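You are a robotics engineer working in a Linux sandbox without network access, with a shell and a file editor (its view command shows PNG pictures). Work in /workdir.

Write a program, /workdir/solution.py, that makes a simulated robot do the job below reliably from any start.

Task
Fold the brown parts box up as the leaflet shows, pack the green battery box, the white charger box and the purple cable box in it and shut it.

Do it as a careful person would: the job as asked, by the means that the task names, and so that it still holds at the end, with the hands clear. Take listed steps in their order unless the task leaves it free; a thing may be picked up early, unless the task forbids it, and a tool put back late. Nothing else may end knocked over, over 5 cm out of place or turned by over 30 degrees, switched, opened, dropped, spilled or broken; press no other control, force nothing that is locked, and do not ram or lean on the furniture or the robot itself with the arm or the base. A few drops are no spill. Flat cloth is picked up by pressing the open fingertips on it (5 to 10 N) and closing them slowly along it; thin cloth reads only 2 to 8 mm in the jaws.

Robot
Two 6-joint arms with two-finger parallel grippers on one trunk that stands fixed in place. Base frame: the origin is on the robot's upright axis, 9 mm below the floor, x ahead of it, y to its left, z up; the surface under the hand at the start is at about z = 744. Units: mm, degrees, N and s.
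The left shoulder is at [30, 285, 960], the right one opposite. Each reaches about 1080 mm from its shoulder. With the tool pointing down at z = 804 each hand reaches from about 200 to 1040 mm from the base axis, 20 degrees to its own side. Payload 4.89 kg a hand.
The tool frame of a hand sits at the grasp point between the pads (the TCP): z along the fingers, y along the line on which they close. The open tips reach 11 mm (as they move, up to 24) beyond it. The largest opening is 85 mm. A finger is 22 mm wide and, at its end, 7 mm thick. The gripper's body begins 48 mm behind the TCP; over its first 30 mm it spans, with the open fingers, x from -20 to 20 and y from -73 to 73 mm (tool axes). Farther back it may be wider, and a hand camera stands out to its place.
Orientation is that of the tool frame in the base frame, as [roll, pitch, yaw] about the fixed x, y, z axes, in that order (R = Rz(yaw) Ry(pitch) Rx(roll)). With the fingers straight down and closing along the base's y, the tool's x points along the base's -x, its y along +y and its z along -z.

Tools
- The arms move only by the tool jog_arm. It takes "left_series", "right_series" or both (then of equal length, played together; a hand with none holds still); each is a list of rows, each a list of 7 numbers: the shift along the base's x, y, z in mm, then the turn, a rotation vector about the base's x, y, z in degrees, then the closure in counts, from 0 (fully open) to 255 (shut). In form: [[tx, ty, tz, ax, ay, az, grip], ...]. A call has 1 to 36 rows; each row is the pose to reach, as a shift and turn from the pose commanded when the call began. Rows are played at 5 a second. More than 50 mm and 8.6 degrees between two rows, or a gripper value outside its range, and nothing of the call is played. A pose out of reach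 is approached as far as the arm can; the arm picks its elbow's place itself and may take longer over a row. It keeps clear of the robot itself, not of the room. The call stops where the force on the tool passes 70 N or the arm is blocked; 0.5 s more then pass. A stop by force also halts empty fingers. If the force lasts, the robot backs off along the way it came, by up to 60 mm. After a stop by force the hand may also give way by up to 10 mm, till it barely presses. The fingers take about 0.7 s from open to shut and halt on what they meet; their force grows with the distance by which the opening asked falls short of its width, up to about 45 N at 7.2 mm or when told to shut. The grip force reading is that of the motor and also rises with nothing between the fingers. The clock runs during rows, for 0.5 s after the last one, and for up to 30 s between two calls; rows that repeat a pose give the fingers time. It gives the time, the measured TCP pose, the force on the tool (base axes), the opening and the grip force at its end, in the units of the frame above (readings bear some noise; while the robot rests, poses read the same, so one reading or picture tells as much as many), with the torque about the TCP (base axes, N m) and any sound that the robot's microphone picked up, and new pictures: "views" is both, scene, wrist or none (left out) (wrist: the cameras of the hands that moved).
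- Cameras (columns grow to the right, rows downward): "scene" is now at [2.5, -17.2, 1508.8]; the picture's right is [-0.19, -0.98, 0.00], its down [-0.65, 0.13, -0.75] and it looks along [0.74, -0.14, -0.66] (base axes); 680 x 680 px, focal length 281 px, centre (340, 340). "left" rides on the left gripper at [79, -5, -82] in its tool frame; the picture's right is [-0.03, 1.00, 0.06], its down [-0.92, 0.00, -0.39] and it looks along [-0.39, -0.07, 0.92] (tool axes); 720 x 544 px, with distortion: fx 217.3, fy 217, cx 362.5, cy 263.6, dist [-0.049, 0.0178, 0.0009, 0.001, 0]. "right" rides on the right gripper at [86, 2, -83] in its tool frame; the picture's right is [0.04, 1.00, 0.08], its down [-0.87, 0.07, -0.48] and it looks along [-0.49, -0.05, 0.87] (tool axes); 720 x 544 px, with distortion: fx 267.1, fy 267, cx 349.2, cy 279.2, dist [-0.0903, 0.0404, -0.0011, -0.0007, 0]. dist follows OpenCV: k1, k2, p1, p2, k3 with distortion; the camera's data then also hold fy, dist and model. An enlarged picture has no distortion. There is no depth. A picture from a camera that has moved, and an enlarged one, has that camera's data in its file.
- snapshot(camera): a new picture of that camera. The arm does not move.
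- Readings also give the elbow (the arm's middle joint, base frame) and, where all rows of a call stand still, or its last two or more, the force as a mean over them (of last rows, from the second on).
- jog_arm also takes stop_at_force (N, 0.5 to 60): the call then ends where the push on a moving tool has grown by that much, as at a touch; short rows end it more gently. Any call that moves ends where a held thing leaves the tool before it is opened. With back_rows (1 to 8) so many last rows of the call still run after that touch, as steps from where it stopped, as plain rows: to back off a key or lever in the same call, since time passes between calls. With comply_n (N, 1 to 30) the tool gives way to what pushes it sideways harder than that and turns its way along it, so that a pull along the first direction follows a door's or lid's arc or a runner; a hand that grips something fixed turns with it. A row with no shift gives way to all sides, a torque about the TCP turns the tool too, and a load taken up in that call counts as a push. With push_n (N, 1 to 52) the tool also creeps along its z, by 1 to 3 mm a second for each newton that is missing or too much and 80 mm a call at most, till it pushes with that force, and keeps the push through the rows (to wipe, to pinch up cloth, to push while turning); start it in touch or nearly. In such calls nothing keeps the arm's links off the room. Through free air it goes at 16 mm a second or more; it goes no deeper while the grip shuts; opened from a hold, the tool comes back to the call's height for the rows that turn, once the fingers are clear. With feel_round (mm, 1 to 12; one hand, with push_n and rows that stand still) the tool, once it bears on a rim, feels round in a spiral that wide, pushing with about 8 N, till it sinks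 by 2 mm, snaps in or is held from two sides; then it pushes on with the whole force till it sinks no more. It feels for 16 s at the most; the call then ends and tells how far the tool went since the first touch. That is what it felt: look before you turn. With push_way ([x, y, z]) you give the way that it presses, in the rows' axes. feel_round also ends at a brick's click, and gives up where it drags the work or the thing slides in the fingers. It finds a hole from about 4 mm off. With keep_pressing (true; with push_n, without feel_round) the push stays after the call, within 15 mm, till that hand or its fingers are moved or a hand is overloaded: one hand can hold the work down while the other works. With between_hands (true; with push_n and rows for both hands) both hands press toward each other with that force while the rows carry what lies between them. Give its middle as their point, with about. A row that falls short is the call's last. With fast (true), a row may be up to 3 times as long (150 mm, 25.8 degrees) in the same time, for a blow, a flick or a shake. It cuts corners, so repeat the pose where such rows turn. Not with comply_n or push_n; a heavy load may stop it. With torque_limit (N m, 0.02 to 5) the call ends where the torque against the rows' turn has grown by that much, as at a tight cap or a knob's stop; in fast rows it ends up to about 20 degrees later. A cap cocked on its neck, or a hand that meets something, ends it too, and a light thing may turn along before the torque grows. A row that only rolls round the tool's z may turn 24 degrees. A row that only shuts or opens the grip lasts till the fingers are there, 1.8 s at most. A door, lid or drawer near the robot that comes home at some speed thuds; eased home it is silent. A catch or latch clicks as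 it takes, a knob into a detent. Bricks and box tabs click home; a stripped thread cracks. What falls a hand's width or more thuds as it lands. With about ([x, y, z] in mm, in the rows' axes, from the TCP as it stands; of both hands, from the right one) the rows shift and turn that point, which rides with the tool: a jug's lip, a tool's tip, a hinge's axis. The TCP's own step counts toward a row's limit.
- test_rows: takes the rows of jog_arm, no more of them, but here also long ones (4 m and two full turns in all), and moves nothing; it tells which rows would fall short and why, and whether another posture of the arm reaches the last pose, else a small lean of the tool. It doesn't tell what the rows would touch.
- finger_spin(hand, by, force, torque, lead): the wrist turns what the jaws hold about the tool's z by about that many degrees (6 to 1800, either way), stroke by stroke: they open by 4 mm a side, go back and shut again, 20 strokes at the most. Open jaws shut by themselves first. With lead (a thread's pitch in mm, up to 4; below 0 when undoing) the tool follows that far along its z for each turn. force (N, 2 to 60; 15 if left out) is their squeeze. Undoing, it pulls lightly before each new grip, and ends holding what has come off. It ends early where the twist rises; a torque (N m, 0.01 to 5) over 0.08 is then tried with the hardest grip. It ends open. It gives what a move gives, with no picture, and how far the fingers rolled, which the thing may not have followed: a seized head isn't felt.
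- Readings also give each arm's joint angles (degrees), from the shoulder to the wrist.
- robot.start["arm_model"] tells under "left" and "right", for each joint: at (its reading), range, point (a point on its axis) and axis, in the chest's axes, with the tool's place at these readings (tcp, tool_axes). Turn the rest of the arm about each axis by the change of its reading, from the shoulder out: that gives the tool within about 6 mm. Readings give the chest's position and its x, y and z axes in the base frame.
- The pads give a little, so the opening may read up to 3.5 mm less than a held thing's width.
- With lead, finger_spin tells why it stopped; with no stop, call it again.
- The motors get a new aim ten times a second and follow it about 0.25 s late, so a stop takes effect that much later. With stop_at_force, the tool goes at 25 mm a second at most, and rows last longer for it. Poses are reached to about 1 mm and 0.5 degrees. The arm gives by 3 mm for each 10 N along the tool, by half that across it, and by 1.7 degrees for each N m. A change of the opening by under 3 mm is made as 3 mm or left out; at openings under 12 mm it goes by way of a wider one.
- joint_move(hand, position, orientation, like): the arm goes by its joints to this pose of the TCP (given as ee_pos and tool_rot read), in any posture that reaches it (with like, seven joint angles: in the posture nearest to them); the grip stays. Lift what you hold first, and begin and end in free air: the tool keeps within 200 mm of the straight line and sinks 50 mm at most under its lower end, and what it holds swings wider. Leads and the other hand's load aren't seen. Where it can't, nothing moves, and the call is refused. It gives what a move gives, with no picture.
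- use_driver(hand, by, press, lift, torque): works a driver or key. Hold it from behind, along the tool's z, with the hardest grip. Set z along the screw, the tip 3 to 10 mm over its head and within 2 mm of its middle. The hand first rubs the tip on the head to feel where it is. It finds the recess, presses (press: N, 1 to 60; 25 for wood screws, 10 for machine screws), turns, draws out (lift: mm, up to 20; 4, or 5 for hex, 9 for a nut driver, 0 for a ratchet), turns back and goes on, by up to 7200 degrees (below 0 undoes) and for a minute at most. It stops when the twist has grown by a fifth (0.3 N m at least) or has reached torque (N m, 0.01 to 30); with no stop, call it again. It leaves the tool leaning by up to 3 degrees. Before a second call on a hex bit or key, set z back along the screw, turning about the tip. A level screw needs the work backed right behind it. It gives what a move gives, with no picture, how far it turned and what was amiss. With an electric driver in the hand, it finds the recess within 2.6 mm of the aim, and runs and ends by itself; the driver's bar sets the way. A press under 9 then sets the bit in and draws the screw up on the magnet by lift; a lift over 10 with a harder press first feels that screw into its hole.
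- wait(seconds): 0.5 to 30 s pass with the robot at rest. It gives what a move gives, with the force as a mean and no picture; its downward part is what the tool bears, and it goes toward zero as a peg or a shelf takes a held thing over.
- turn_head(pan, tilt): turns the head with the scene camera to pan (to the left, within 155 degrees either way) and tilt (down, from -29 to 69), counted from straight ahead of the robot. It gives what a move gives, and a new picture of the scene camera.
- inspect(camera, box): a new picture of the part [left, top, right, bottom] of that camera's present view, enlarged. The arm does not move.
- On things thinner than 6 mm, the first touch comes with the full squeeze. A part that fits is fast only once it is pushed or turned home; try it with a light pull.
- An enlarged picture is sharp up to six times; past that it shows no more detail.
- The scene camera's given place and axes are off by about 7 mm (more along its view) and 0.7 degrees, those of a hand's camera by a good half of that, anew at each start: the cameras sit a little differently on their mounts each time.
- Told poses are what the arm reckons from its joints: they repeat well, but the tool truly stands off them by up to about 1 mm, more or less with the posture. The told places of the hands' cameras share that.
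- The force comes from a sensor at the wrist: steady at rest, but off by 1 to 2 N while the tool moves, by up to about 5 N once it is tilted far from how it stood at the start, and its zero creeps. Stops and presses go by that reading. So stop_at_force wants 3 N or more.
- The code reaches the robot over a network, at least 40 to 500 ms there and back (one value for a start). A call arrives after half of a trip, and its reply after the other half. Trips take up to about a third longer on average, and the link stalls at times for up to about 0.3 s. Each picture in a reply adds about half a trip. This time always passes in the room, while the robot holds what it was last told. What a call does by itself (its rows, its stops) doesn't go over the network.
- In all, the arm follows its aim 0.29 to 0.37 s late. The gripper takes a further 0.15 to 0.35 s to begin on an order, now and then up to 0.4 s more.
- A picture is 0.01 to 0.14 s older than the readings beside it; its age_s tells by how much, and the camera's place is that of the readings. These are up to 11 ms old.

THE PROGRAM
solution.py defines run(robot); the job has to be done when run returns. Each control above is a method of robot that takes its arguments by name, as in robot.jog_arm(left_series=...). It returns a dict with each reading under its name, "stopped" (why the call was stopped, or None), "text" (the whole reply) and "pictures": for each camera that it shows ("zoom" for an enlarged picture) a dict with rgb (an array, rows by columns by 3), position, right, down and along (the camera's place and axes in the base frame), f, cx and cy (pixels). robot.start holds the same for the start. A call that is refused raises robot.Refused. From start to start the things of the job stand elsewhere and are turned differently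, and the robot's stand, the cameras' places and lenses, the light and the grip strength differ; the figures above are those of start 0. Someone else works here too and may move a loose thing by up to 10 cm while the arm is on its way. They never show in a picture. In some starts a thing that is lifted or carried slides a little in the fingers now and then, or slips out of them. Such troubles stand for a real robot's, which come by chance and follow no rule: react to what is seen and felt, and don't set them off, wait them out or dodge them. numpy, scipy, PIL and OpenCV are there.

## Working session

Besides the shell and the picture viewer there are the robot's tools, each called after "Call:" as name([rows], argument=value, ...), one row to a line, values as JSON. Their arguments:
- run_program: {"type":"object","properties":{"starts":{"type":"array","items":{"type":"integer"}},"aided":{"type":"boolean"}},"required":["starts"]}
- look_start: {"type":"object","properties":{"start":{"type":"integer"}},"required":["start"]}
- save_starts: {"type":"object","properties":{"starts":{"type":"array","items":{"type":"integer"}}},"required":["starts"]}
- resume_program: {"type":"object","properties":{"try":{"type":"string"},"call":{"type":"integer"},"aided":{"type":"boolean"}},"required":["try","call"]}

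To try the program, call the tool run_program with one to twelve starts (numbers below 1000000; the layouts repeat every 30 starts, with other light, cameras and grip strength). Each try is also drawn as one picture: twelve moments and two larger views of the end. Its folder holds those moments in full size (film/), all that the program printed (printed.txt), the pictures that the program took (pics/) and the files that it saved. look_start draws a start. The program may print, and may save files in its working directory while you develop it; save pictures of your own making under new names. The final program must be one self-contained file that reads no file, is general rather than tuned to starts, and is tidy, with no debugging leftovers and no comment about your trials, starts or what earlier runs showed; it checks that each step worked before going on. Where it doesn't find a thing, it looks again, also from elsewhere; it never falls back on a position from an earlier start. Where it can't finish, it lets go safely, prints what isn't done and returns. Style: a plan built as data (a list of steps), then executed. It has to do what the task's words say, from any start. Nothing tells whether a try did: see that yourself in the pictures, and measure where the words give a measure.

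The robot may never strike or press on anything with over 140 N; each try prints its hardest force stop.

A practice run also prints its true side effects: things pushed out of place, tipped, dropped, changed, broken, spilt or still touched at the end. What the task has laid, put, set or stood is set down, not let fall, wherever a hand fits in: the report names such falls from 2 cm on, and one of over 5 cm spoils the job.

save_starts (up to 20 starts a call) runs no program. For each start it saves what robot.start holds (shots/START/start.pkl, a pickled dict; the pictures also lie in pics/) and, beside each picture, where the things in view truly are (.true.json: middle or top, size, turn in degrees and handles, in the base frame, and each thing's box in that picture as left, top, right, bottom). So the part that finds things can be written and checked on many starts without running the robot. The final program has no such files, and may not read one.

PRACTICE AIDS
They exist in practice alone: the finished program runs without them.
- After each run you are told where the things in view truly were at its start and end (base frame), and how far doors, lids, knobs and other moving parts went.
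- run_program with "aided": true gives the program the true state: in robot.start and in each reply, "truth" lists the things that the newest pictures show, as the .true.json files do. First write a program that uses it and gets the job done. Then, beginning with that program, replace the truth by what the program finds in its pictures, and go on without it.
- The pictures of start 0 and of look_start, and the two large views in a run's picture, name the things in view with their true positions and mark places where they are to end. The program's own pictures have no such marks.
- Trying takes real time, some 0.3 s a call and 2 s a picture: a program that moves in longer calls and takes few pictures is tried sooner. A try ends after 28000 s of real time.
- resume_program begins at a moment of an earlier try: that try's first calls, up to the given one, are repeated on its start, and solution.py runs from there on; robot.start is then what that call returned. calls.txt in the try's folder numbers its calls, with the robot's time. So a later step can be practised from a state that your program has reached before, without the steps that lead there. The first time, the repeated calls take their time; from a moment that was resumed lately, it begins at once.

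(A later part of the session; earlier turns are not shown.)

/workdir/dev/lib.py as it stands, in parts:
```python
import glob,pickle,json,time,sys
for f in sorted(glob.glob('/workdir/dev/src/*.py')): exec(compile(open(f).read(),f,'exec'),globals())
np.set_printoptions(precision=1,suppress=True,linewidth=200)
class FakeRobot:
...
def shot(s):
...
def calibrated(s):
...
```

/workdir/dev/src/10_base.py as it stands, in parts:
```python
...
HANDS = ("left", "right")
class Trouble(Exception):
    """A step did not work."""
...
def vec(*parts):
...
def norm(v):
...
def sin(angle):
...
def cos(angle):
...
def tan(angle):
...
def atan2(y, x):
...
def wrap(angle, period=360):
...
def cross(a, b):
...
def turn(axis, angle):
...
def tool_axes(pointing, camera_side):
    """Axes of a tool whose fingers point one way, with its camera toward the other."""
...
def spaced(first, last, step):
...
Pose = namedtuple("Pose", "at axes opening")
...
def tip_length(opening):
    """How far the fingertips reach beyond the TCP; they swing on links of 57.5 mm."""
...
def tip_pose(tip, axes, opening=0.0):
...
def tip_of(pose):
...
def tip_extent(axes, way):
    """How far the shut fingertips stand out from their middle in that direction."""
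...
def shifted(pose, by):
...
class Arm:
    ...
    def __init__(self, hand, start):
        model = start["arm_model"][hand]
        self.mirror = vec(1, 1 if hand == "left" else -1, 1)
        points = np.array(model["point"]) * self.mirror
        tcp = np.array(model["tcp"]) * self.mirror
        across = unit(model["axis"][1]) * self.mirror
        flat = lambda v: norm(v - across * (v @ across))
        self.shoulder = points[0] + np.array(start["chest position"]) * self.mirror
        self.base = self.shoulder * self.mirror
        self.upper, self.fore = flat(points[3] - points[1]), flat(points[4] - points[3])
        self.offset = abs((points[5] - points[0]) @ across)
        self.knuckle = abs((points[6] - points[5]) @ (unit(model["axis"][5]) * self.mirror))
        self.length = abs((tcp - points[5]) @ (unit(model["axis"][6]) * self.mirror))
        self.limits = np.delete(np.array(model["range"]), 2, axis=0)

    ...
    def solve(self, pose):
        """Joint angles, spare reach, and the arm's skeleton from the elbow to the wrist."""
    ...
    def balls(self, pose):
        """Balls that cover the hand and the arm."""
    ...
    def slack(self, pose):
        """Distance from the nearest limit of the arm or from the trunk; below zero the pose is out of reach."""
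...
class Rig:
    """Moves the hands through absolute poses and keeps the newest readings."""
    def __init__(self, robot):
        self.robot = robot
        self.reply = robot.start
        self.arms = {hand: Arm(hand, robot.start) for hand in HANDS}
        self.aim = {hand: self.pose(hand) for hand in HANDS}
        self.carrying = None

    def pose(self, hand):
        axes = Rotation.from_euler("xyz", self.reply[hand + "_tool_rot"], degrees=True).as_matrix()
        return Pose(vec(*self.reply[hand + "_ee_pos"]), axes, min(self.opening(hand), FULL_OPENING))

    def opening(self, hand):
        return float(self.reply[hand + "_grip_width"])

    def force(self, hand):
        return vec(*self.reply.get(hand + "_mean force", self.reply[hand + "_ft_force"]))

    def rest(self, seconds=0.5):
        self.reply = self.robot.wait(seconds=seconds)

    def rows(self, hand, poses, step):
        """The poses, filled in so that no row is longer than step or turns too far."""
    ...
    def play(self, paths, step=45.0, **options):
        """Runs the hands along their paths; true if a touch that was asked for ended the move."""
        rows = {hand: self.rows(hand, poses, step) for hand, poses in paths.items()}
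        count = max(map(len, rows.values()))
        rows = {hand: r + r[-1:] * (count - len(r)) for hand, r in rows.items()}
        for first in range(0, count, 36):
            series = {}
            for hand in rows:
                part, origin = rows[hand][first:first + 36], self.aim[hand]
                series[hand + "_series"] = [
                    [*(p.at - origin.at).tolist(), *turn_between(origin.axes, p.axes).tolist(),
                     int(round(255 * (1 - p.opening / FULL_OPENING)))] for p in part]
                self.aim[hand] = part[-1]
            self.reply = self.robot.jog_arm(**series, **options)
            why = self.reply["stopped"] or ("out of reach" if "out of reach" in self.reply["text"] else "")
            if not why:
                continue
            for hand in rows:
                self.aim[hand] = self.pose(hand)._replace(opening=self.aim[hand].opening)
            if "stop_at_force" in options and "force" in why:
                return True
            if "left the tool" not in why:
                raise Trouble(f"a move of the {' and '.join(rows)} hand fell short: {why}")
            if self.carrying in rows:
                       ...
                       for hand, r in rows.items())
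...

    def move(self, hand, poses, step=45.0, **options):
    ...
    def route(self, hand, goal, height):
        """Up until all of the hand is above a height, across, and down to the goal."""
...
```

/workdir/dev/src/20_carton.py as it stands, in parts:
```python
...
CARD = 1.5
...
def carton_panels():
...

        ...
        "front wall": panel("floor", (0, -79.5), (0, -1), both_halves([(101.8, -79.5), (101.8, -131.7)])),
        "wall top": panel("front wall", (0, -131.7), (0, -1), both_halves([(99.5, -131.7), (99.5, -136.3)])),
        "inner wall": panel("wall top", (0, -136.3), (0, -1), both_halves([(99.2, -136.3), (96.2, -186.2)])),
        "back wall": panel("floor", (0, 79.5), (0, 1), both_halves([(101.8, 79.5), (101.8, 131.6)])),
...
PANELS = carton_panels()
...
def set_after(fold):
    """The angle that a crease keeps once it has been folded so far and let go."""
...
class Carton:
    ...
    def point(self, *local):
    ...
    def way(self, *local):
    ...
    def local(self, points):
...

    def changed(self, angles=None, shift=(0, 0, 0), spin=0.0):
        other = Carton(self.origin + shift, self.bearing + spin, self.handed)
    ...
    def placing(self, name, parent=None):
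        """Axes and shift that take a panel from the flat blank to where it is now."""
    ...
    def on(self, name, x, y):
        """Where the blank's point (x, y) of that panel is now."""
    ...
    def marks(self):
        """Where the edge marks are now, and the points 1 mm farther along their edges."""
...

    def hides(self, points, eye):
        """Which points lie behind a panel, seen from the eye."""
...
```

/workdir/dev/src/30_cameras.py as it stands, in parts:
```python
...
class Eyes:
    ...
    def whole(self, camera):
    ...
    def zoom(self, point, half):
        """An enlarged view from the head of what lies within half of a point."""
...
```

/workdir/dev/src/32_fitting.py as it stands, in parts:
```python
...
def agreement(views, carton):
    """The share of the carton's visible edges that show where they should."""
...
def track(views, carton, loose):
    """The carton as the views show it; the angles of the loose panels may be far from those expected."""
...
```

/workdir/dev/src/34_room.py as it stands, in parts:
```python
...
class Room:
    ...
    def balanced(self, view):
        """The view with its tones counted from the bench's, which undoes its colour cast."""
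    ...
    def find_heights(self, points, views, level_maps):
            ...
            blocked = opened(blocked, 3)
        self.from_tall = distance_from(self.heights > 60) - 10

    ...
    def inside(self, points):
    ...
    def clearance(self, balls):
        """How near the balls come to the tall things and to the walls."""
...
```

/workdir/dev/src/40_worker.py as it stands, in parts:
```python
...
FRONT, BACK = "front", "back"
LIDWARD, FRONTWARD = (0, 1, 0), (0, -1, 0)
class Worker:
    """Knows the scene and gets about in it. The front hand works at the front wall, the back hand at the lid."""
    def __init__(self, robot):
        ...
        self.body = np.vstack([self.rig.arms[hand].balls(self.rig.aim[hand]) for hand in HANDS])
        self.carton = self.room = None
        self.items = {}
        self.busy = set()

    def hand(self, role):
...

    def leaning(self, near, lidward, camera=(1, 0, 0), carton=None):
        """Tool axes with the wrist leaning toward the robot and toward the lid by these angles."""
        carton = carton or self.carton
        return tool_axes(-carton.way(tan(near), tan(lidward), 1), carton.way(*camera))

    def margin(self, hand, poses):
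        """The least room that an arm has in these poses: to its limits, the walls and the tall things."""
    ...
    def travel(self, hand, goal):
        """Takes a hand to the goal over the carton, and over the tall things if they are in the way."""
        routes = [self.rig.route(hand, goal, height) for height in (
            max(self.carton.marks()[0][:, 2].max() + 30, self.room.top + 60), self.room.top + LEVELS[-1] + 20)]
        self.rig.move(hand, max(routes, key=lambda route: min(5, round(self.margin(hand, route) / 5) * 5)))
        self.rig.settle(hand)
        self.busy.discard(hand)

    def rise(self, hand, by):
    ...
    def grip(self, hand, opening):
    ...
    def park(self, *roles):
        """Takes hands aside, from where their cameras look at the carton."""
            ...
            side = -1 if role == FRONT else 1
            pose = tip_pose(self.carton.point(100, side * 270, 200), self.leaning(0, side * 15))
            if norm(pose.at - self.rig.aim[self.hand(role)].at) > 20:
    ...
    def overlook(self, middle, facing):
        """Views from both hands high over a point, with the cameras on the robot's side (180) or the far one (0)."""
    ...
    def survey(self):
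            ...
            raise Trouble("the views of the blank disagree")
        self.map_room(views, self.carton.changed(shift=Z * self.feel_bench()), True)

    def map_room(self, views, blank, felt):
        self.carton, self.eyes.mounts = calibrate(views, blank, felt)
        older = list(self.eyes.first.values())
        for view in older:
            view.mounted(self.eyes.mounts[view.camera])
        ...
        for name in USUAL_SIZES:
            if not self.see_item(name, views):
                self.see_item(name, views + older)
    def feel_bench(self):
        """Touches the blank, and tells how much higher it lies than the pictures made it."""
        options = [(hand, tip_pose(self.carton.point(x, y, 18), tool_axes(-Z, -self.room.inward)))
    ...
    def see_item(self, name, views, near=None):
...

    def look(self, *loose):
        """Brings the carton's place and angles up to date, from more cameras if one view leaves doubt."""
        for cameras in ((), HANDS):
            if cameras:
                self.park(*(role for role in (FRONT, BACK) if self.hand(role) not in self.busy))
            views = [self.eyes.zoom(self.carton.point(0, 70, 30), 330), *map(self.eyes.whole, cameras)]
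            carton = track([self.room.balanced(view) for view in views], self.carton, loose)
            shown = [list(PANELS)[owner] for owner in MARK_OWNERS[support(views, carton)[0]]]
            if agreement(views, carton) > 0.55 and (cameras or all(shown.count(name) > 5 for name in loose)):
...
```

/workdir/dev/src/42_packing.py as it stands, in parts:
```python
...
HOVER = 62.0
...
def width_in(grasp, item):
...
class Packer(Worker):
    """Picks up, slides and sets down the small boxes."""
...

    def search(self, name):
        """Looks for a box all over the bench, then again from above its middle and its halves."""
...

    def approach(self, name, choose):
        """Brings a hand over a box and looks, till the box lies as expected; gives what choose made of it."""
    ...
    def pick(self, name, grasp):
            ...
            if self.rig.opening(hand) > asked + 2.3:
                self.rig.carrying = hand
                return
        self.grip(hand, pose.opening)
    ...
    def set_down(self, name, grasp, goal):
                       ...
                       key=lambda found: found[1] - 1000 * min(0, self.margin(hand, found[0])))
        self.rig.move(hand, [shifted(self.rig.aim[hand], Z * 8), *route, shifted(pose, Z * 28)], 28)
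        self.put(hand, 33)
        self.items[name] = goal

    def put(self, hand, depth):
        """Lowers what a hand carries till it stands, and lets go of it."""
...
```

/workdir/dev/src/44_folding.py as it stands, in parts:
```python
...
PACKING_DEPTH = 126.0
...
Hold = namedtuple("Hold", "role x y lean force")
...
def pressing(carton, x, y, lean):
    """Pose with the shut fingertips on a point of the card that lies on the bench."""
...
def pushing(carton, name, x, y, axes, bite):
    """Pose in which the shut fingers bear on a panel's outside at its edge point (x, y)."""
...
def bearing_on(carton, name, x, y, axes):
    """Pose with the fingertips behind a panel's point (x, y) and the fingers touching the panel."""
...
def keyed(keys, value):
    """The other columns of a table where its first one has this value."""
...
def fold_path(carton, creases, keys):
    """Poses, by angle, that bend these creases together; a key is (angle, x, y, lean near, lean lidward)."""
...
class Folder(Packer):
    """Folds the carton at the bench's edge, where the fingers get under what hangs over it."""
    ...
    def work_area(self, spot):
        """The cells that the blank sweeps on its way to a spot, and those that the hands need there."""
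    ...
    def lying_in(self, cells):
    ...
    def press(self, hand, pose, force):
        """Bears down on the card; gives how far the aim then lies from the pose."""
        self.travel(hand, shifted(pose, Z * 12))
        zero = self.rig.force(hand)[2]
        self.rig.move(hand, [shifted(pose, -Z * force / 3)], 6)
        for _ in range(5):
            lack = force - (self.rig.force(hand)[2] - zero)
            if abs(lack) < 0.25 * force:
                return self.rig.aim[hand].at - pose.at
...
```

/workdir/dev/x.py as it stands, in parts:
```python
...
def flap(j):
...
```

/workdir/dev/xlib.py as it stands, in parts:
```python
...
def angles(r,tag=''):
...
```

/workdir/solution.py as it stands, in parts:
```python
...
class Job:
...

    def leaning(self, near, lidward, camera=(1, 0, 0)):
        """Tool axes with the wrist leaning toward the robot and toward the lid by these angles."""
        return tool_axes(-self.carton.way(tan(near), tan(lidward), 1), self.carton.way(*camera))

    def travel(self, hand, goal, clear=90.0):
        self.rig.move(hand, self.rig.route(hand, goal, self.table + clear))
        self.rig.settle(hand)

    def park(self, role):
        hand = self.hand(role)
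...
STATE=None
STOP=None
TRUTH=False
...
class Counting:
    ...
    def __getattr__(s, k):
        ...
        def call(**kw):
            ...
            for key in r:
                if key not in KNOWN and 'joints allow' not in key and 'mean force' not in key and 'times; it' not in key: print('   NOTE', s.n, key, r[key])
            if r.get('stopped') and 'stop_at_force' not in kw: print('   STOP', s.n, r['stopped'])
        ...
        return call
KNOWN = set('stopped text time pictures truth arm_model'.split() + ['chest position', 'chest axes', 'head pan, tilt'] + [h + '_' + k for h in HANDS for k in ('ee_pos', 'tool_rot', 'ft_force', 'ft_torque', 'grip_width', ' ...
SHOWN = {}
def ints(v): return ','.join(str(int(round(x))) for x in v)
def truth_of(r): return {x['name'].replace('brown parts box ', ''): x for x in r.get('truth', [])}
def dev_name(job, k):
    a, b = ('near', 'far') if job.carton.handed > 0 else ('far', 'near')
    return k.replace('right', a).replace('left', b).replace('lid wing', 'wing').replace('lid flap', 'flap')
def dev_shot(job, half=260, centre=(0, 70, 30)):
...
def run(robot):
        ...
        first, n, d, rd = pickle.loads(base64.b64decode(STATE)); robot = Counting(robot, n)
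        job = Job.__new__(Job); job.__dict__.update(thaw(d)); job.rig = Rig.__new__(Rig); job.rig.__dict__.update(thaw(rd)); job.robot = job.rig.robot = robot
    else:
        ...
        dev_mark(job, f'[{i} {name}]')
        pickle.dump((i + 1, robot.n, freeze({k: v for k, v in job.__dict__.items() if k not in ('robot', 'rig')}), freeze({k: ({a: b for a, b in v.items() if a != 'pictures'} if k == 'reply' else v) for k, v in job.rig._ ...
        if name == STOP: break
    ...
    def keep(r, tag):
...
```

```bash
cd /workdir && cat >> dev/src/44_folding.py <<'E'

    def gently(self, hand, poses, step, limit=25):
        if self.rig.move(hand, poses, step, stop_at_force=limit):
            raise Trouble("the card jams")

    def close_in(self, role, x, y, lean):
        """Brings a hand over a point of the carton and looks again, in case it was moved meanwhile."""
        c = self.carton
        self.travel(self.hand(role), tip_pose(c.point(x, y, c.height() + 45), c.leaning(*lean)))
        self.look()

    def hold(self, hold):
        """Has one hand keep the card down, or none; a hand that is free waits aside."""
        if hold != self.held:
            if self.held:
                self.rise(self.hand(self.held.role), 40)
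            self.held = None
            self.park(*(role for role in (FRONT, BACK) if not hold or role != hold.role))
        if hold != self.held:
            self.close_in(*hold[:4])
            self.press(self.hand(hold.role), pressing(self.carton, *hold[1:4]), hold.force)
            self.held = hold

    def break_far_side(self, to):
        """Levers the blank up against the held far side, which then stands off the bench by a finger's edge."""
        c, hand = self.carton, self.hand(BACK)
        under = pushing(c, "near side", 153.3, 45, c.leaning(50, 15), 13)
        entry = [shifted(under, c.way(25, 0, -6)), shifted(under, -Z * 6)]
        arc = [shifted(under, c.way(cos(angle) - 1, 0, sin(angle)) * 254.2) for angle in spaced(0, to, 3)]
        self.travel(hand, entry[0])
        self.rig.move(hand, [*entry, *arc, arc[-1], arc[-1], *arc[::-1], *entry[::-1]], 15)
        self.hold(None)
        c.angles["far side"] = 15

    def sweep(self, name, x, y, lean, first, to):
        """Pushes a side over by its edge."""
        c, hand = self.carton, self.hand(BACK)
        axes, out = c.leaning(*lean), c.way(np.sign(x), 0, 0)
        path = {}
        for angle in spaced(first, to, 6):
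            pose = pushing(c.changed({name: angle}), name, x, y, axes, 11)
            too_low = self.room.top + 2 + tip_extent(axes, Z) - tip_of(pose)[2]
            path[angle] = shifted(pose, Z * max(0, too_low) * (x < 0))
        self.travel(hand, shifted(path[first], out * 18))
        self.bend(hand, [name], path, out * 6)

    def bend(self, hand, creases, path, away):
        """Follows a path of poses by angle, lets the card spring back, and draws the hand away."""
        poses, kept = list(path.values()), set_after(max(path) / len(creases))
        self.gently(hand, poses + poses[-1:] * 2, 10)
        back = [pose for angle, pose in path.items() if angle > kept * len(creases) - 15][::-2]
        self.rig.move(hand, [*back, shifted(back[-1], away)], 16)
        self.carton.angles.update(dict.fromkeys(creases, kept))

    def fold_ear(self, role, name, lean, to):
        c, hand = self.carton, self.hand(role)
        axes, (x, y) = c.leaning(*lean), np.sign(PANELS[name].crease[:2]) * (119, 117)
        path = {}
        for angle in spaced(-20, to, 8):
            bent = c.changed({name: angle})
            normal = bent.placing(name)[0][:, 2]
            stand = CARD / 2 + tip_extent(axes, normal) + 33 * max(0, -axes[:, 2] @ normal)
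            path[angle] = tip_pose(bent.on(name, x, y) - normal * stand, axes)
        self.travel(hand, path[-20])
        self.bend(hand, [name], path, Z)

    def lift(self, role, creases, keys, away):
        """Folds a panel up by its end that hangs over the bench's edge."""
        c, hand = self.carton.changed({"floor": 0, "back wall": 0, "lid": 0}), self.hand(role)
        path = fold_path(c, creases, keys)
        self.travel(hand, shifted(path[0], c.way(28, 0, -5)))
        self.rig.move(hand, [shifted(path[0], -Z * 5)], 12)
        self.bend(hand, creases, path, c.way(*away))

    def lift_back_wall(self, keys):
        """The hand lies nearly level under the lid, and comes upright before it leaves."""
        self.lift(BACK, ["back wall"], keys, (45, 0, 0))
        self.rig.move(self.hand(BACK), [tip_pose(self.carton.point(170, 110, 30), self.carton.leaning(25, 20))], 15)
        self.carton.angles["back wall"] = 31

    def pinch_side(self, name):
        """The back hand's jaws hold a side upright."""
        c, hand, x = self.carton, self.hand(BACK), PANELS[name].crease[0]
        pose = tip_pose(c.point(x, 30, 32), c.leaning(0, 25, LIDWARD))
        self.travel(hand, shifted(pose, c.way(np.sign(x) * 6, 0, 0))._replace(opening=46))
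        self.rig.move(hand, [pose] * 6)

    def unpinch(self, hand, opening=46):
        self.grip(hand, opening)
        self.rise(hand, HOVER)

    def roll_front_wall(self):
        """One pad keeps the front wall up while the other rolls the inner wall down over the ears."""
        def jaws(angle, lean, depth, opening=39):
            wall = c.changed({"front wall": angle})
            touch = wall.on("front wall", 0, depth - 131.7) - wall.placing("front wall")[0][:, 2] * CARD / 2
            return tip_pose(touch + c.way(0, cos(lean), sin(lean)) * opening / 2, c.leaning(0, -lean), opening)

        self.close_in(BACK, -101, 30, (0, 25, LIDWARD))
        c, hand, self.rig.clicks = self.carton, self.hand(FRONT), 0
        self.pinch_side("far side")
        self.travel(hand, shifted(jaws(45, 52, 6), c.way(0, -45, 0)))
        self.gently(hand, [jaws(angle, 52, 6) for angle in spaced(45, 84, 4)] + [
            jaws(*key) for key in ((84, 45, 6), (85, 38, 7), (86, 30, 8), (87, 22, 8), (88, 15, 8))], 6)
        self.unpinch(self.hand(BACK))
        self.pinch_side("near side")
        self.gently(hand, [jaws(*key) for key in ((89, 5, 10), (90, 0, 16), (90, 0, 26))], 4)
        for opening, depth in ((30, 33), (21, 38), (13, 40)):
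            self.rig.move(hand, [jaws(90, 0, depth, opening)], 3)
        self.rig.move(hand, [jaws(90, 0, 40, 6.5)._replace(opening=0)] * 4, 3)
        self.grip(hand, 0)
        self.unpinch(hand, 26)
        self.unpinch(self.hand(BACK))
        c.angles.update({name: 90 for name in PANELS if "front" in name or "side" in name})
        c.angles.update({"wall top": 80, "inner wall": 96})

    def seat_tabs(self):
        """Presses the top of the front wall down till both tabs have clicked into the floor."""
        c, hand = self.carton, self.hand(FRONT)
        for x in (0, 45, -45):
            over = tip_pose(c.point(x, -76.5, 64), c.leaning(0, 0))
            self.travel(hand, shifted(over, -Z * 52)._replace(opening=36))
            self.grip(hand, 0)
            self.unpinch(hand, 36)
            self.grip(hand, 0)
            self.rig.move(hand, [over, shifted(over, -Z * 19)], 3, stop_at_force=22)
            self.rise(hand, HOVER)
            if self.rig.clicks >= 2:
                c.angles.update({"wall top": 89, "inner wall": 91})
                return
        raise Trouble("the tabs did not click")

    def fold_far_wing(self, keys, hold):
        """A finger waits under the raised lid's far wing, and the lid is pressed down onto the bench."""
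        def poses():
            path = fold_path(self.carton.changed({"floor": 0, "back wall": 0, "lid": 0}), ["far wing"], keys)
            return {angle: pose for angle, pose in path.items()
                    if tip_of(pose)[2] - tip_extent(pose.axes, Z) > self.room.top + 3}

        c, hand, holder = self.carton, self.hand(BACK), self.hand(hold.role)
        angle, first = min(poses().items())
        self.travel(hand, shifted(first, c.way(-50, 0, 30)))
        self.rig.move(hand, [shifted(first, c.way(-10, 0, 25)), first])
        axes = c.leaning(*hold.lean)
        arc = [tip_pose(c.changed({"floor": 0, "back wall": raised, "lid": 0}).on("lid", hold.x, hold.y)
                        + Z * (CARD / 2 + tip_extent(axes, Z)), axes) for raised in spaced(60, 3, 3)]
        self.travel(holder, arc[0])
        self.rig.move(holder, arc)
        self.bear_down(holder, pressing(c, *hold[1:4]), hold.force)
        self.held = hold
        c.angles.update({"floor": 27, "back wall": 27, "lid": 0, "far wing": angle})
        self.look()
        self.bend(hand, ["far wing"], poses(), c.way(-10, 10, 10))

    def rock_back(self):
        """Takes the near wing, sets the carton back on its floor and draws it clear of the bench's edge."""
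        self.look("floor")
        c, hand = self.carton, self.hand(BACK)
        pose = tip_pose(c.point(97.5, 225, 22), c.leaning(0, 35, LIDWARD))
        pivot, axis = c.point(0, 79.5, 0), cross(c.way(*LIDWARD), Z)
        path = [Pose(pivot + turn(axis, angle) @ (pose.at - pivot), turn(axis, angle) @ pose.axes, 0)
                for angle in spaced(max(0, c.angles["back wall"] - c.angles["floor"]), c.angles["back wall"] + 11, 4)]
        inward = self.room.inward * (PACKING_DEPTH - self.room.local(c.origin)[0])
        self.travel(hand, path[0]._replace(opening=46))
        self.grip(hand, 0)
        self.rig.move(hand, [*path, shifted(path[-1], inward)], 15)
        self.unpinch(hand)
        self.carton = c.changed({"floor": 0, "back wall": c.angles["back wall"] + 4}, inward)
        self.park(BACK)
        self.look("back wall")
        if self.room.inside(self.carton.marks()[0]).min() < 8:
            raise Trouble("the carton still stands at the bench's edge")

    def shut(self):
        """Swings the lid over against a finger stop, then bends the flap in and lowers it behind the front wall."""
        def behind_lid(swing):
            wall, lean, y = keyed([(10, 10, 62, 255), (40, 40, 62, 255), (82, 75, 60, 240), (117, 89, 60, 205),
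                                   (146, 89, 60, 200)], swing)
            bent = c.changed({"back wall": wall, "lid": swing - wall})
            return bearing_on(bent, "lid", 0, y, c.leaning(0, lean, LIDWARD))

        def round_corner(swing, flap, opening=48, lever=24):
            """One fingertip lies on the lid and the other on the flap."""
            bent = c.changed({"back wall": 89, "lid": swing - 89, "flap": flap})
            back = np.sqrt(opening ** 2 - (lever * sin(flap)) ** 2) - lever * cos(flap)
            on_flap, on_lid = bent.on("flap", 0, 283.7 + lever), bent.on("lid", 0, 283.7 - back)
            _, along, up = (on_lid - on_flap) @ c.axes
            axes = c.leaning(0, -atan2(up, along))
            return tip_pose((on_flap + on_lid - axes[:, 2] * CARD) / 2, axes, opening)

        self.close_in(FRONT, 0, -100, (0, -28, FRONTWARD))
        c, front, back = self.carton, self.hand(FRONT), self.hand(BACK)
        stop = bearing_on(c, "front wall", 0, -118, c.leaning(0, -28, FRONTWARD))
        stop = tip_pose(tip_of(stop), stop.axes, 70)
        self.travel(front, shifted(stop, c.way(0, -15, 0)))
        self.rig.move(front, [stop], 5)
        swings = spaced(min(20, c.angles["back wall"] - 10), 146, 5)
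        self.travel(back, shifted(behind_lid(swings[0]), c.way(0, 50, 0)))
        self.rig.move(back, [behind_lid(swing) for swing in swings if swing < 95])
        self.gently(back, [behind_lid(swing) for swing in swings if swing >= 95], 15, 15)
        c.angles.update({"back wall": 89, "lid": 57})
        self.rig.move(front, [shifted(stop, c.way(0, -70, 20))])
        self.travel(front, round_corner(138, 45))
        self.rig.move(front, [round_corner(swing, 45) for swing in spaced(138, 148, 3)])
        stop = bearing_on(c, "back wall", 0, 120, c.leaning(0, 50, LIDWARD))
        self.rig.move(back, [shifted(behind_lid(146), c.way(0, 15, 10)), shifted(stop, c.way(0, 15, 35)),
                             shifted(stop, c.way(0, 10, 0)), stop], 15)
        tuck = [(0, 148, 45), (10, 155, 105), (17, 167.5, 105), (28, 171, -20), (35, 180.5, -20)]
        self.gently(front, [round_corner(*keyed(tuck, row)) for row in range(38)], 10, 15)
        self.rise(front, 120)
        self.rig.move(back, [shifted(stop, c.way(0, 40, 40))])
        self.carton = c.changed({"back wall": 88, "lid": 93, "flap": 87, "near wing": 90, "far wing": 92},
                                c.way(0, -6, 0))

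    def let_go(self):
        """Puts back what is carried, and takes both hands out of the work and up."""
        if self.rig.carrying:
            self.put_back()
        for hand in sorted(HANDS, key=lambda hand: bool(self.held) and hand == self.hand(self.held.role)):
            if 0.7 < self.rig.opening(hand) < 20:
                self.grip(hand, 30)
            tip = tip_of(self.rig.aim[hand])
            if self.room and self.room.inside(tip) < 0 and tip[2] < self.room.top + 45:
                self.rig.move(hand, [shifted(self.rig.aim[hand], -self.room.inward * 35)], 12)
            self.rise(hand, 80)
        self.held = None
E
cat > dev/src/50_plan.py <<'E'


# ---------------------------------------------------------------- the plan

Step = namedtuple("Step", "title skill options hold expect", defaults=({}, None, {}))

ON_FAR_SIDE = Hold(FRONT, -122, -20, (0, -30), 32)
FOR_SIDES = Hold(FRONT, 0, -35, (10, -30), 22)
FOR_FRONT = Hold(BACK, 0, 20, (10, 35, LIDWARD), 24)
ON_FRONT_WALL = Hold(BACK, -10, -102, (10, 38, LIDWARD), 26)
BY_FRONT_WALL = Hold(BACK, 0, 5, (10, 38, LIDWARD), 26)
FOR_BACK = Hold(FRONT, 0, 10, (10, -30, FRONTWARD), 22)
ON_LID = Hold(FRONT, 0, 195, (10, -30), 24)
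SQUARE = (82, 100)
TRIES = 3

# Card springs back, so each crease is bent well past the angle that it is to keep.
PLAN = [
    Step("find the blank and the bench", Folder.survey),
    Step("choose a place to work", Folder.choose_spot),
    Step("clear the way there", Folder.make_room),
    Step("slide the blank to the bench's edge", Folder.drag),
    Step("clear the room round it", Folder.make_room),
    Step("break the far side's crease", Folder.break_far_side, dict(to=43), ON_FAR_SIDE, {"far side": (5, 45)}),
    Step("fold the near side up", Folder.sweep,
         dict(name="near side", x=153.3, y=45, lean=(50, 15), first=-6, to=156), FOR_SIDES, {"near side": (64, 105)}),
    Step("fold the far side up", Folder.sweep,
         dict(name="far side", x=-153.3, y=50, lean=(0, 28), first=11, to=156), FOR_SIDES, {"far side": (64, 105)}),
    Step("turn the near front ear in", Folder.fold_ear, dict(role=FRONT, name="near front ear", lean=(0, -15), to=140),
         FOR_FRONT, {"near side": (58, 105), "near front ear": (66, 112)}),
    Step("turn the far front ear in", Folder.fold_ear, dict(role=FRONT, name="far front ear", lean=(10, -15), to=140),
         FOR_FRONT, {"far side": (58, 105), "far front ear": (66, 112)}),
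    Step("break the inner wall's creases", Folder.lift,
         dict(role=FRONT, creases=["wall top", "inner wall"], away=(55, 0, 0),
              keys=[(25, 90, -174, 45, -30), (80, 70, -174, 45, -30), (122, 70, -174, 45, -30)]),
         ON_FRONT_WALL, {"inner wall": (12, 70)}),
    Step("fold the front wall up", Folder.lift,
         dict(role=FRONT, creases=["front wall"], away=(51, 0, 0),
              keys=[(25, 94, -120, 45, -30), (80, 78, -120, 45, -30), (94, 78, -120, 45, -30)]),
         BY_FRONT_WALL, {"front wall": (36, 80)}),
    Step("roll the inner wall over the ears", Folder.roll_front_wall,
         expect={"front wall": (76, 100), "near side": SQUARE, "far side": SQUARE}),
    Step("press its tabs home", Folder.seat_tabs, expect={"front wall": SQUARE}),
    Step("turn the near back ear in", Folder.fold_ear, dict(role=BACK, name="near back ear", lean=(-5, 15), to=170),
         FOR_BACK, {"near back ear": (83, 115)}),
    Step("turn the far back ear in", Folder.fold_ear, dict(role=BACK, name="far back ear", lean=(8, 20), to=170),
         FOR_BACK, {"far back ear": (83, 115)}),
    Step("fold the back wall up", Folder.lift_back_wall,
         dict(keys=[(25, 90, 112, 70, 0), (80, 88, 110, 74, 40), (92, 88, 110, 74, 40)]),
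         FOR_BACK, {"back wall": (18, 60), "front wall": SQUARE}),
    Step("fold the far wing", Folder.fold_far_wing,
         dict(hold=ON_LID, keys=[(0, -131, 247, 0, 50), (90, -131, 240, 0, 45), (160, -131, 230, 0, 35),
                                 (172, -131, 230, 0, 35)]), expect={"far wing": (80, 115)}),
    Step("fold the flap", Folder.lift,
         dict(role=BACK, creases=["flap"], away=(0, 15, 0),
              keys=[(0, 78, 312, 50, 20), (30, 76, 312, 50, 25), (75, 60, 314, 30, 40), (100, 43, 315, 13, 37)]),
         ON_LID, {"flap": (38, 80)}),
    Step("fold the near wing", Folder.lift,
         dict(role=BACK, creases=["near wing"], away=(15, 0, 0),
              keys=[(0, 131, 225, 50, 20), (90, 131, 225, 40, 25), (160, 131, 215, 25, 25), (172, 131, 215, 25, 25)]),
         ON_LID, {"near wing": (80, 115)}),
    Step("stand the carton on the bench", Folder.rock_back),
    Step("pack the green battery box", Folder.pack, dict(name="green battery box", x=-18, y=39)),
    Step("pack the white charger box", Folder.pack, dict(name="white charger box", x=56, y=-20)),
    Step("pack the purple cable box", Folder.pack, dict(name="purple cable box", x=-35, y=-27)),
    Step("shut the lid with its wings and flap inside", Folder.shut,
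         expect={"lid": (86, 102), "front wall": SQUARE}),
]


def carry_out(folder, step):
    """Does one step, and sees whether the panels then stand as they should."""
    folder.hold(step.hold)
    step.skill(folder, **step.options)
    if step.expect:
        folder.park(*(role for role in (FRONT, BACK) if not folder.held or role != folder.held.role))
        folder.look(*step.expect)
    for name, (least, most) in step.expect.items():
        if not least <= folder.carton.angles[name] <= most:
            raise Trouble(f"the {name} stands at {folder.carton.angles[name]:.0f} degrees")


def recover(folder, step):
    """Lets go and looks at how things lie now."""
    folder.let_go()
    if folder.spot:
        folder.park(FRONT, BACK)
        folder.look(*step.expect)


def run(robot):
    def worked(action, step):
        try:
            action(folder, step)
        except (Trouble, robot.Refused) as trouble:
            print(f"{step.title}: {trouble}")
            return False
        return True

    folder = Folder(robot)
    for index, step in enumerate(PLAN):
        for _ in range(TRIES):
            if worked(carry_out, step):
                break
            worked(recover, step)
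        else:
            print("Not done:", "; ".join(later.title for later in PLAN[index:]))
            return
    print("The carton is folded, packed and shut.")
E
python3 - <<'E'
import re
def sub(f,a,b,n=1):
    f='/workdir/dev/src/'+f; s=open(f).read(); assert s.count(a)>=1,(f,a); open(f,'w').write(s.replace(a,b) if n==0 else s.replace(a,b,n))
sub('20_carton.py','''    def changed(self, angles''','''    def leaning(self, near, lidward, camera=(1, 0, 0)):
        """Tool axes with the wrist leaning toward the robot and toward the lid by these angles."""
        return tool_axes(-self.way(tan(near), tan(lidward), 1), self.way(*camera))

    def apart(self, other):
        """About how far the ends of two cartons lie from each other."""
        return norm(other.origin - self.origin) + 3.5 * abs(wrap(other.bearing - self.bearing))

    def changed(self, angles''')
sub('20_carton.py','''    def hides(self''','''    def height(self):
        return self.marks()[0][:, 2].max() - self.origin[2]

    def hides(self''')
sub('40_worker.py','''    def leaning(self, near, lidward, camera=(1, 0, 0), carton=None):
        """Tool axes with the wrist leaning toward the robot and toward the lid by these angles."""
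        carton = carton or self.carton
        return tool_axes(-carton.way(tan(near), tan(lidward), 1), carton.way(*camera))

''','')
sub('40_worker.py','''        self.carton = self.room = None
        self.items = {}
        self.busy = set()
''','''        self.carton = self.room = self.spot = self.held = self.taken_at = None
        self.items = {}
''')
sub('40_worker.py','        self.busy.discard(hand)\n','',0)
sub('40_worker.py','''        routes = [self.rig.route(hand, goal, height) for height in (
            max(self.carton.marks()[0][:, 2].max() + 30, self.room.top + 60), self.room.top + LEVELS[-1] + 20)]
''','''        routes = [self.rig.route(hand, goal, self.room.top + height)
                  for height in (max(self.carton.height() + 30, 55), LEVELS[-1] + 20)]
''')
sub('40_worker.py','tip_pose(self.carton.point(100, side * 270, 200), self.leaning(0, side * 15))','tip_pose(self.spot.point(100, side * 270, 200), self.spot.leaning(0, side * 15))')
s=open('/workdir/dev/src/40_worker.py').read()
s=s[:s.index('    def look(self')]+'''    def look(self, *loose):
        """Brings the carton's place and angles up to date; the loose panels may stand anyhow."""
        views = [self.eyes.zoom(self.carton.point(0, 70, 30), 330), *map(self.eyes.whole, HANDS)]
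        carton = track([self.room.balanced(view) for view in views], self.carton, loose)
        if agreement(views, carton) < 0.5:
            raise Trouble("the carton does not look as it should")
        self.carton = carton
'''
s=s.replace('''        self.map_room(views, self.carton.changed(shift=Z * self.feel_bench()), True)
''','''        self.map_room(views, self.carton.changed(shift=Z * self.feel_bench()), True)
        before = self.carton
        self.look()
        if before.apart(self.carton) > 15:
            raise Trouble("the blank has been moved")
''')
open('/workdir/dev/src/40_worker.py','w').write(s)
sub('44_folding.py','''        """Bears down on the card; gives how far the aim then lies from the pose."""
        self.travel(hand, shifted(pose, Z * 12))
        zero''','''        self.travel(hand, shifted(pose, Z * 12))
        return self.bear_down(hand, pose, force)

    def bear_down(self, hand, pose, force):
        """Presses on the card from just above it; gives how far the aim then lies from the pose."""
        zero''')
sub('10_base.py','''        self.carrying = None

''','''        self.carrying, self.clicks = None, 0

    def note(self, reply):
        self.reply = reply
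        self.clicks += str(reply.get("heard")).count("click")

''')
sub('10_base.py','self.reply = self.robot.wait(seconds=seconds)','self.note(self.robot.wait(seconds=seconds))')
sub('10_base.py','self.reply = self.robot.jog_arm(**series, **options)','self.note(self.robot.jog_arm(**series, **options))')
s=open('/workdir/dev/src/42_packing.py').read()
a=s.index('    def search('); b=s.index('    def approach(')
s=s[:a]+'''    def search(self, *names):
        """Looks for boxes all over the bench, then again from above its middle and its halves."""
        self.park(FRONT, BACK)
        for along in (None, 0, -170, 170):
            views = [self.eyes.whole(hand) for hand in HANDS] if along is None else self.overlook(
                self.room.point(170, self.room.ends.mean() + along), 180)
            views += [self.eyes.zoom(self.room.point(280, self.room.ends.mean() + side), 380) for side in (-300, 300)]
            views = [self.room.balanced(view) for view in views]
            names = [name for name in USUAL_SIZES if not self.see_item(name, views) and name in names]
            self.park(FRONT, BACK)
            if not names:
                return
        raise Trouble(f"the {names[0]} is not in sight")

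'''+s[b:]
s=s.replace('''                self.rig.carrying = hand
''','''                self.rig.carrying, self.taken_at = hand, self.rig.aim[hand]
''')
s=s.replace('''*route, shifted(pose, Z * 28)], 28)
        self.put(hand, 33)
        self.items[name] = goal
''','''*route], 28)
        self.look()
        if c.apart(self.carton) > 15:
            raise Trouble("the carton has been moved")
        self.rig.move(hand, [shifted(pose, Z * 15)], 20)
        self.put(hand, 20)
        self.items[name] = goal

    def put_back(self):
        self.travel(self.rig.carrying, shifted(self.taken_at, Z * 15))
        self.put(self.rig.carrying, 20)
''')
open('/workdir/dev/src/42_packing.py','w').write(s)
E
cat > dev/hooks.py <<'E'

# ======================= DEV HOOKS
import builtins, pickle, base64, traceback, time, zlib, sys
np.set_printoptions(precision=1, suppress=True, linewidth=220)
_log = open('log.txt', 'w')
def print(*a, **k): builtins.print(*a, **k, file=_log, flush=True)
KNOWN = set('stopped text time pictures truth arm_model taken'.split() + ['chest position', 'chest axes', 'head pan, tilt'] + [h + '_' + k for h in HANDS for k in ('ee_pos', 'tool_rot', 'ft_force', 'ft_torque', 'grip_width', 'finger_force', 'joint angles', 'elbow')])
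def ints(v): return ','.join(str(int(round(x))) for x in v)
def truth_of(r): return {x['name'].replace('brown parts box ', ''): x for x in r.get('truth', [])}
class Counting:
    def __init__(s, r, n): s._r = r; s.n = n; s.start = r.start; s.Refused = r.Refused; s.T = truth_of(r.start); s.shots = []
    def __getattr__(s, k):
        f = getattr(s._r, k)
        def call(**kw):
            s.n += 1; r = f(**kw); s.T.update(truth_of(r))
            for cam, p in r.get('pictures', {}).items(): s.shots.append((s.n, cam, {a: b for a, b in p.items() if a != 'rgb'}))
            for key in r:
                if key not in KNOWN and 'joints allow' not in key and 'mean force' not in key and 'times; it' not in key: print('   NOTE', s.n, key[:60], str(r[key])[:70])
            if r.get('stopped') and ('stop_at_force' not in kw or kw['stop_at_force'] > 10): print('   STOP', s.n, r['stopped'][:80])
            return r
        return call
def dev_name(job, k):
    a, b = ('near', 'far') if job.carton.handed > 0 else ('far', 'near')
    return k.replace('right', a).replace('left', b).replace('lid wing', 'wing').replace('lid flap', 'flap')
def short(n): return ''.join(w[0] + 'g' * (w == 'wing') for w in n.split()) if ' ' in n else n
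def true_carton(job):
    T = job.rig.robot.T; b = T.get('brown parts box')
    if not b: return None
    c = job.carton.changed(); c.bearing = b['yaw'] + 90; c.angles['floor'] = b['tilt'] if b['tilt'] > 3 else 0
    c.origin[:2] = (vec(*b['centre']) - c.way(0, 79.7 * (1 - cos(b['tilt'])), 0))[:2]
    for k, v in T.items():
        if 'now' in v and dev_name(job, k) in PANELS: c.angles[dev_name(job, k)] = v['now']
    return c
SHOWN = {}
def freeze(o):
    if isinstance(o, tuple) and hasattr(o, '_fields'): return ('__nt', type(o).__name__, [freeze(v) for v in o])
    if isinstance(o, dict): return {k: freeze(v) for k, v in o.items() if k != 'pictures'}
    if isinstance(o, list): return [freeze(v) for v in o]
    if type(o).__name__ in globals() and hasattr(o, '__dict__'): return ('__ob', type(o).__name__, freeze({k: (v[:, :1] if k == 'clear' else np.float16(np.round(np.minimum(v, 300) / 2) * 2) if k == 'from_tall' else v) for k, v in o.__dict__.items() if k not in ('robot', 'rig', 'tones')}))
    return o
def thaw(o):
    if isinstance(o, tuple) and len(o) == 3 and isinstance(o[0], str) and o[0] == '__nt': return globals()[o[1]](*[thaw(v) for v in o[2]])
    if isinstance(o, tuple) and len(o) == 3 and isinstance(o[0], str) and o[0] == '__ob':
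        c = globals()[o[1]]; x = c.__new__(c); x.__dict__.update(thaw(o[2])); return x
    if isinstance(o, dict): return {k: thaw(v) for k, v in o.items()}
    if isinstance(o, list): return [thaw(v) for v in o]
    if isinstance(o, np.ndarray) and o.dtype == np.float16: return np.float32(o)
    return o
JOB = [None]
def hook(owner, name):
    def deco(f):
        old = owner[name] if isinstance(owner, dict) else getattr(owner, name); new = lambda *a, **k: f(old, *a, **k)
        owner.__setitem__(name, new) if isinstance(owner, dict) else setattr(owner, name, new)
    return deco
@hook(globals(), 'track')
def _(old, views, carton, loose):
    job = JOB[0]; R = job.rig.robot; t0 = time.process_time(); c = old(views, carton, loose); t = true_carton(job)
    pickle.dump(freeze(dict(shots=R.shots[-len(views):], reply=job.rig.reply, prior=carton, loose=loose, got=c, true=t)), open(f'look{R.n:03d}.pkl', 'wb'))
    ref = t or c; parts = []
    for n in PANELS:
        bad = t and abs(c.angles[n] - t.angles[n]) > (5 if n not in ('wall top', 'inner wall') else 15)
        if abs(ref.angles[n] - SHOWN.get(n, 0)) > 2.5 or (bad and abs(c.angles[n] - SHOWN.get(n + '!', 1e3)) > 4):
            parts.append(f'{short(n)}={ref.angles[n]:.0f}' + (f'!{c.angles[n]:.0f}' if bad else '')); SHOWN[n] = ref.angles[n]; SHOWN[n + '!'] = c.angles[n]
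    err = [*t.local(c.origin)[:2], wrap(c.bearing - t.bearing)] if t else [0, 0, 0]; moved = [*carton.local(c.origin)[:2], wrap(c.bearing - carton.bearing)]; ag = agreement(views, c)
    if parts or np.abs(err).max() > 2.5 or np.abs(moved).max() > 2.5 or ag < .7:
        print(f'  look {R.n} a{ag * 100:.0f}', *(['mv', ints(moved)] if np.abs(moved).max() > 2.5 else []), *(['err', ints(err)] if np.abs(err).max() > 1.5 else []), *parts)
    return t if TRUTH and t else c
@hook(Worker, 'see_item')
def _(old, job, name, views, near=None):
    was = job.items.get(name); it = old(job, name, views, near); R = job.rig.robot; b = R.T.get(name)
    pickle.dump(freeze(dict(shots=R.shots[-len(views):], reply=job.rig.reply, carton=job.carton, items=job.items, near=near, name=name, got=it, true=b)), open(f'item{R.n:03d}{name[0]}.pkl', 'wb'))
    if it is None: print('  item', R.n, name[:6], 'NONE')
    elif b:
        k = int(b['size'][1] > b['size'][0]); e = [*(it.at - b['centre'])[:2], wrap(it.bearing - b['yaw'] - 90 * k, 90), *(it.size[:2] - sorted(b['size'][:2])[::-1])]
        if np.abs(e).max() > (3 if near is not None else 6): print('  item', R.n, name[:6], 'err', ints(e))
    if it is not None and was is not None and norm(was.at - it.at) > 12: print('  item', R.n, name[:6], 'moved', ints((it.at - was.at)[:2]))
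    return it
@hook(Packer, 'pick')
def _(old, job, name, grasp):
    old(job, name, grasp); h = grasp.hand
    print('  pick', job.rig.robot.n, name[:6], *grasp, f"w{width_in(grasp, job.items[name]):.1f} ask{job.rig.aim[h].opening:.1f} got{job.rig.opening(h):.1f} {job.rig.reply[h + '_finger_force']}N")
@hook(Packer, 'slide')
def _(old, job, name): print('  slide', job.rig.robot.n, name[:6]); return old(job, name)
@hook(Folder, 'gently')
def _(old, job, hand, *a):
    try: old(job, hand, *a)
    finally:
        if DEVMARKS:
            job.eyes.zoom(job.carton.point(0, 70, 30), 260); t = true_carton(job)
            print('  mark', job.rig.robot.n, 'F', ints(job.rig.force(hand) @ job.carton.axes), t and ints(job.carton.local(t.origin)[:2]), *(f'{short(n)}={t.angles[n]:.0f}' for n in PANELS if t and abs(t.angles[n] - SHOWN.get(n, 0)) > 5))
class Stop(Exception): pass
FULL = list(PLAN)
@hook(globals(), 'carry_out')
def _(old, job, step):
    JOB[0] = job; i = next(k for k, s in enumerate(FULL) if s is step); R = job.rig.robot
    old(job, step); more = ''
    if i == 0: more = f"top {job.room.top:.1f}/{R.T.get('brown parts box', {}).get('foot_top_z', [0])[0]} edge {ints(job.room.point(0, job.room.local(vec(0, 0, 0))[1])[:2])} walls {len(job.room.walls)} handed {job.carton.handed}"
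    if i == 1: more = f'spot {ints(job.spot.origin[:2])} {job.spot.bearing:.0f} from {ints(job.carton.origin[:2])} {job.carton.bearing:.0f} aside {[n[:5] for n in job.lying_in(job.work_area(job.spot))]}'
    print(f"[{i} {step.skill.__name__} {R.n} t{job.rig.reply['time']:.0f}]", more)
    open(f'state{i}.pkl', 'wb').write(zlib.compress(pickle.dumps((i + 1, R.n, freeze(job), freeze(job.rig)))))
    if i == STOP: raise Stop()
@hook(globals(), 'run')
def _(old, robot):
    R = Counting(robot, 0)
    if STATE:
        first, R.n, job, rig = pickle.loads(zlib.decompress(base64.b64decode(STATE))); job = thaw(job); job.rig = job.eyes.rig = thaw(rig); job.rig.robot = job.eyes.robot = R
        SHOWN.update(job.carton.angles); del PLAN[:first]; Folder.__init__ = lambda s, r: s.__dict__.update(job.__dict__)
    try: old(R)
    except Stop: pass
    except Exception: print(traceback.format_exc()[-900:])
E
cat > dev/build.py <<'E'
#!/usr/bin/env python3
"""build.py [--final] [--resume RUNDIRPREFIX STEP] [--stop STEP] [--marks] [--truth] [--extra file]"""
import argparse,glob,base64,pickle,zlib
a=argparse.ArgumentParser(); a.add_argument('--final',action='store_true'); a.add_argument('--truth',action='store_true'); a.add_argument('--resume',nargs=2); a.add_argument('--stop',type=int); a.add_argument('--marks',action='store_true'); a.add_argument('--extra')
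a=a.parse_args()
s=''.join(open(f).read() for f in sorted(glob.glob('/workdir/dev/src/*.py')))
if not a.final:
    st=None
    if a.resume:
        d=sorted(glob.glob(f'/workdir/runs/{a.resume[0]}*'))[0]; raw=open(f'{d}/state{a.resume[1]}.pkl','rb').read(); st=base64.b64encode(raw).decode()
        print('resume',d.split('/')[-1],'call',pickle.loads(zlib.decompress(raw))[1],len(st))
    s+=f"\nSTATE={st!r}\nSTOP={a.stop!r}\nTRUTH={a.truth}\nDEVMARKS={a.marks}\n"+open('/workdir/dev/hooks.py').read()
    if a.extra: s+=open(a.extra).read()
compile(s,'solution.py','exec'); open('/workdir/solution.py','w').write(s)
E
cat > dev/sub.py <<'E'
def sub(f,a,b,n=1):
    import glob
    f=glob.glob('/workdir/dev/src/'+f+'*')[0]; s=open(f).read(); assert s.count(a)>=1,(f,a); open(f,'w').write(s.replace(a,b) if n==0 else s.replace(a,b,n))
def between(f,a,b,new):
    import glob
    f=glob.glob('/workdir/dev/src/'+f+'*')[0]; s=open(f).read(); i=s.index(a); j=s.index(b,i+1) if b else len(s); open(f,'w').write(s[:i]+new+s[j:])
E
cat > dev/dry.py <<'E'
"""dry.py S...: kinematic dry run of the plan on surveyed starts (no vision after the survey)"""
exec(open('/workdir/dev/lib.py').read())
def ints(v): return ','.join(str(int(round(x))) for x in v)
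def boxes(o):
    B=[]; h=o/2; d=24-tip_length(o)
    def add(x0,x1,y0,y1,b0,b1,both=False):
        for s in ((1,-1) if both else (1,)): B.append(((x0+x1)/2,s*(y0+y1)/2,-(b0+b1)/2,(x1-x0)/2,(y1-y0)/2,(b1-b0)/2))
    add(-11,11,h,h+7,0,38,1); add(-7.5,7.5,h,h+12.5,7,45,1)
    for b in np.arange(43,91,6): add(-14-4*(b>55),14+4*(b>55),h*max(0,1-(b-43)/30),np.interp(b+3,(48,91),(h+27,61+h*.28)),b-d*(b-43)/48,b+6-d*(b-37)/48,1)
    add(-20,20,-63,63,91-d,105-d); add(-20,20,-45,45,105-d,125-d); add(-38,38,-40,40,125-d,270-d); add(-54,-30,-20,20,107-d,144-d); add(67,97,-15,15,105-d,140-d); add(20,70,-6,6,120-d,135-d)
    return np.array(B)
def dist(pose,P):
    B=boxes(pose.opening); q=(P-tip_of(pose))@pose.axes; e=np.abs(q[:,None]-B[:,:3])-B[:,3:]
    return (np.linalg.norm(np.maximum(e,0),axis=2)+np.minimum(e.max(2),0)).min(0)
REP={}; J=[None]; CLOCK=[0]; TRAVEL=[0]
def note(k,v,info=''):
    if v<REP.get(k,(1e9,))[0]: REP[k]=(v,info)
def play(rig,paths,step=45.,**o):
    j=J[0]; rows={h:rig.rows(h,p,step) for h,p in paths.items()}; CLOCK[0]+=max(map(len,rows.values()))*.2+.8; M=j.carton.marks()[0]
    for h,R in rows.items():
        role='F' if h==j.hand(FRONT) else 'B'; oh=HANDS[h=='left']; other=rig.arms[oh].balls(rig.aim[oh])
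        for p in R:
            at=ints(j.carton.local(tip_of(p))); b=rig.arms[h].balls(p)
            note(role+' slack',rig.arms[h].slack(p),at+'|'+ints(rig.arms[h].solve(p)[0])); note(role+' room',j.room.clearance(b),at)
            if len(rows)==1: note('hands',(np.linalg.norm(b[:,None,:3]-other[:,:3],axis=2)-b[:,None,3]-other[:,3]).min(),at)
            if TRAVEL[0] and p is not R[0]: note(role+' travel',dist(p,M).min()+3,at)
        rig.aim[h]=R[-1]
    return False
Rig.play=play; Rig.settle=lambda s,h:None; Rig.pose=lambda s,h,old=Rig.pose:s.aim[h] if J[0] else old(s,h)
Rig.opening=lambda s,h,old=Rig.opening:s.aim[h].opening+3 if J[0] else old(s,h)
def trav(j,h,g,old=Worker.travel): TRAVEL[0]=1; old(j,h,g); TRAVEL[0]=0
Worker.travel=trav; Worker.look=lambda j,*a:None
def bear(j,h,p,f):
    j.rig.move(h,[p]); j.rig.clicks=2
    if f==7 and h==j.hand(BACK): j.carton=j.spot.changed()
    return Z*0
Folder.bear_down=bear; Packer.search=lambda j,*n:j.park(FRONT,BACK)
for s in map(int,sys.argv[2:]):
    J[0]=None; rig,V,T,c=calibrated(s); j=Folder(FakeRobot(shot(s)[1])); j.map_room([v for v in V if v.tag in('look','zoom')],c,True)
    J[0]=j; j.see_item=lambda n,*a:j.items[n]; j.eyes.whole=lambda h:None; j.room.balanced=lambda v:v; CLOCK[0]=0; print('START',s)
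    for i,step in list(enumerate(PLAN))[1:]:
        t0=time.time(); j.rig.clicks=2
        try: carry_out(j,step)
        except Trouble as t: print('  TROUBLE',t)
        if i==1: print('  spot',ints(j.spot.origin),'from',ints(c.origin),j.lying_in(j.work_area(j.spot)))
        bad='; '.join(f'{k} {v:.0f}@{i}' for k,(v,i) in REP.items() if v<float(sys.argv[1])); REP.clear()
        if bad or time.time()-t0>8: print(f'  [{i} {step.skill.__name__} t{CLOCK[0]:.0f} cpu{time.time()-t0:.0f}]',bad)
E
time python3 dev/dry.py 4 4 1
```

```text
START 4
  TROUBLE there is no place at the bench's edge that both hands can work at
  spot 686,-170,741 from 787,-105,741 ['white charger box']
  [2 make_room t27 cpu1] B slack 1@-66,324,21|-3,79,17,108,89,-3
  [5 break_far_side t76 cpu0] B slack 3@177,45,19|9,52,147,250,89,19
  [16 lift_back_wall t309 cpu0] B slack -46@134,115,10|-1,74,138,283,87,13
  [17 fold_far_wing t342 cpu0] B room -56@-129,242,22
  [18 lift t358 cpu0] B slack -26@106,312,9|-44,49,147,229,48,-20
  [19 lift t377 cpu0] B slack -64@159,225,-31|-36,69,151,259,53,-11
  [22 pack t465 cpu0] B slack 3@-221,250,293|-10,59,19,90,88,-7
  TROUBLE no hand gets at the purple cable box
  [24 shut t518 cpu0] F slack -60@0,-34,145|35,77,0,65,108,35; B room -56@0,213,114
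START 1
  spot 707,-149,736 from 810,-72,736 []
  [22 pack t438 cpu1] B slack 3@-6,48,183|27,66,19,84,90,30
  TROUBLE no hand gets at the purple cable box
real	0m12.941s
user	0m12.682s
sys	0m0.480s
```

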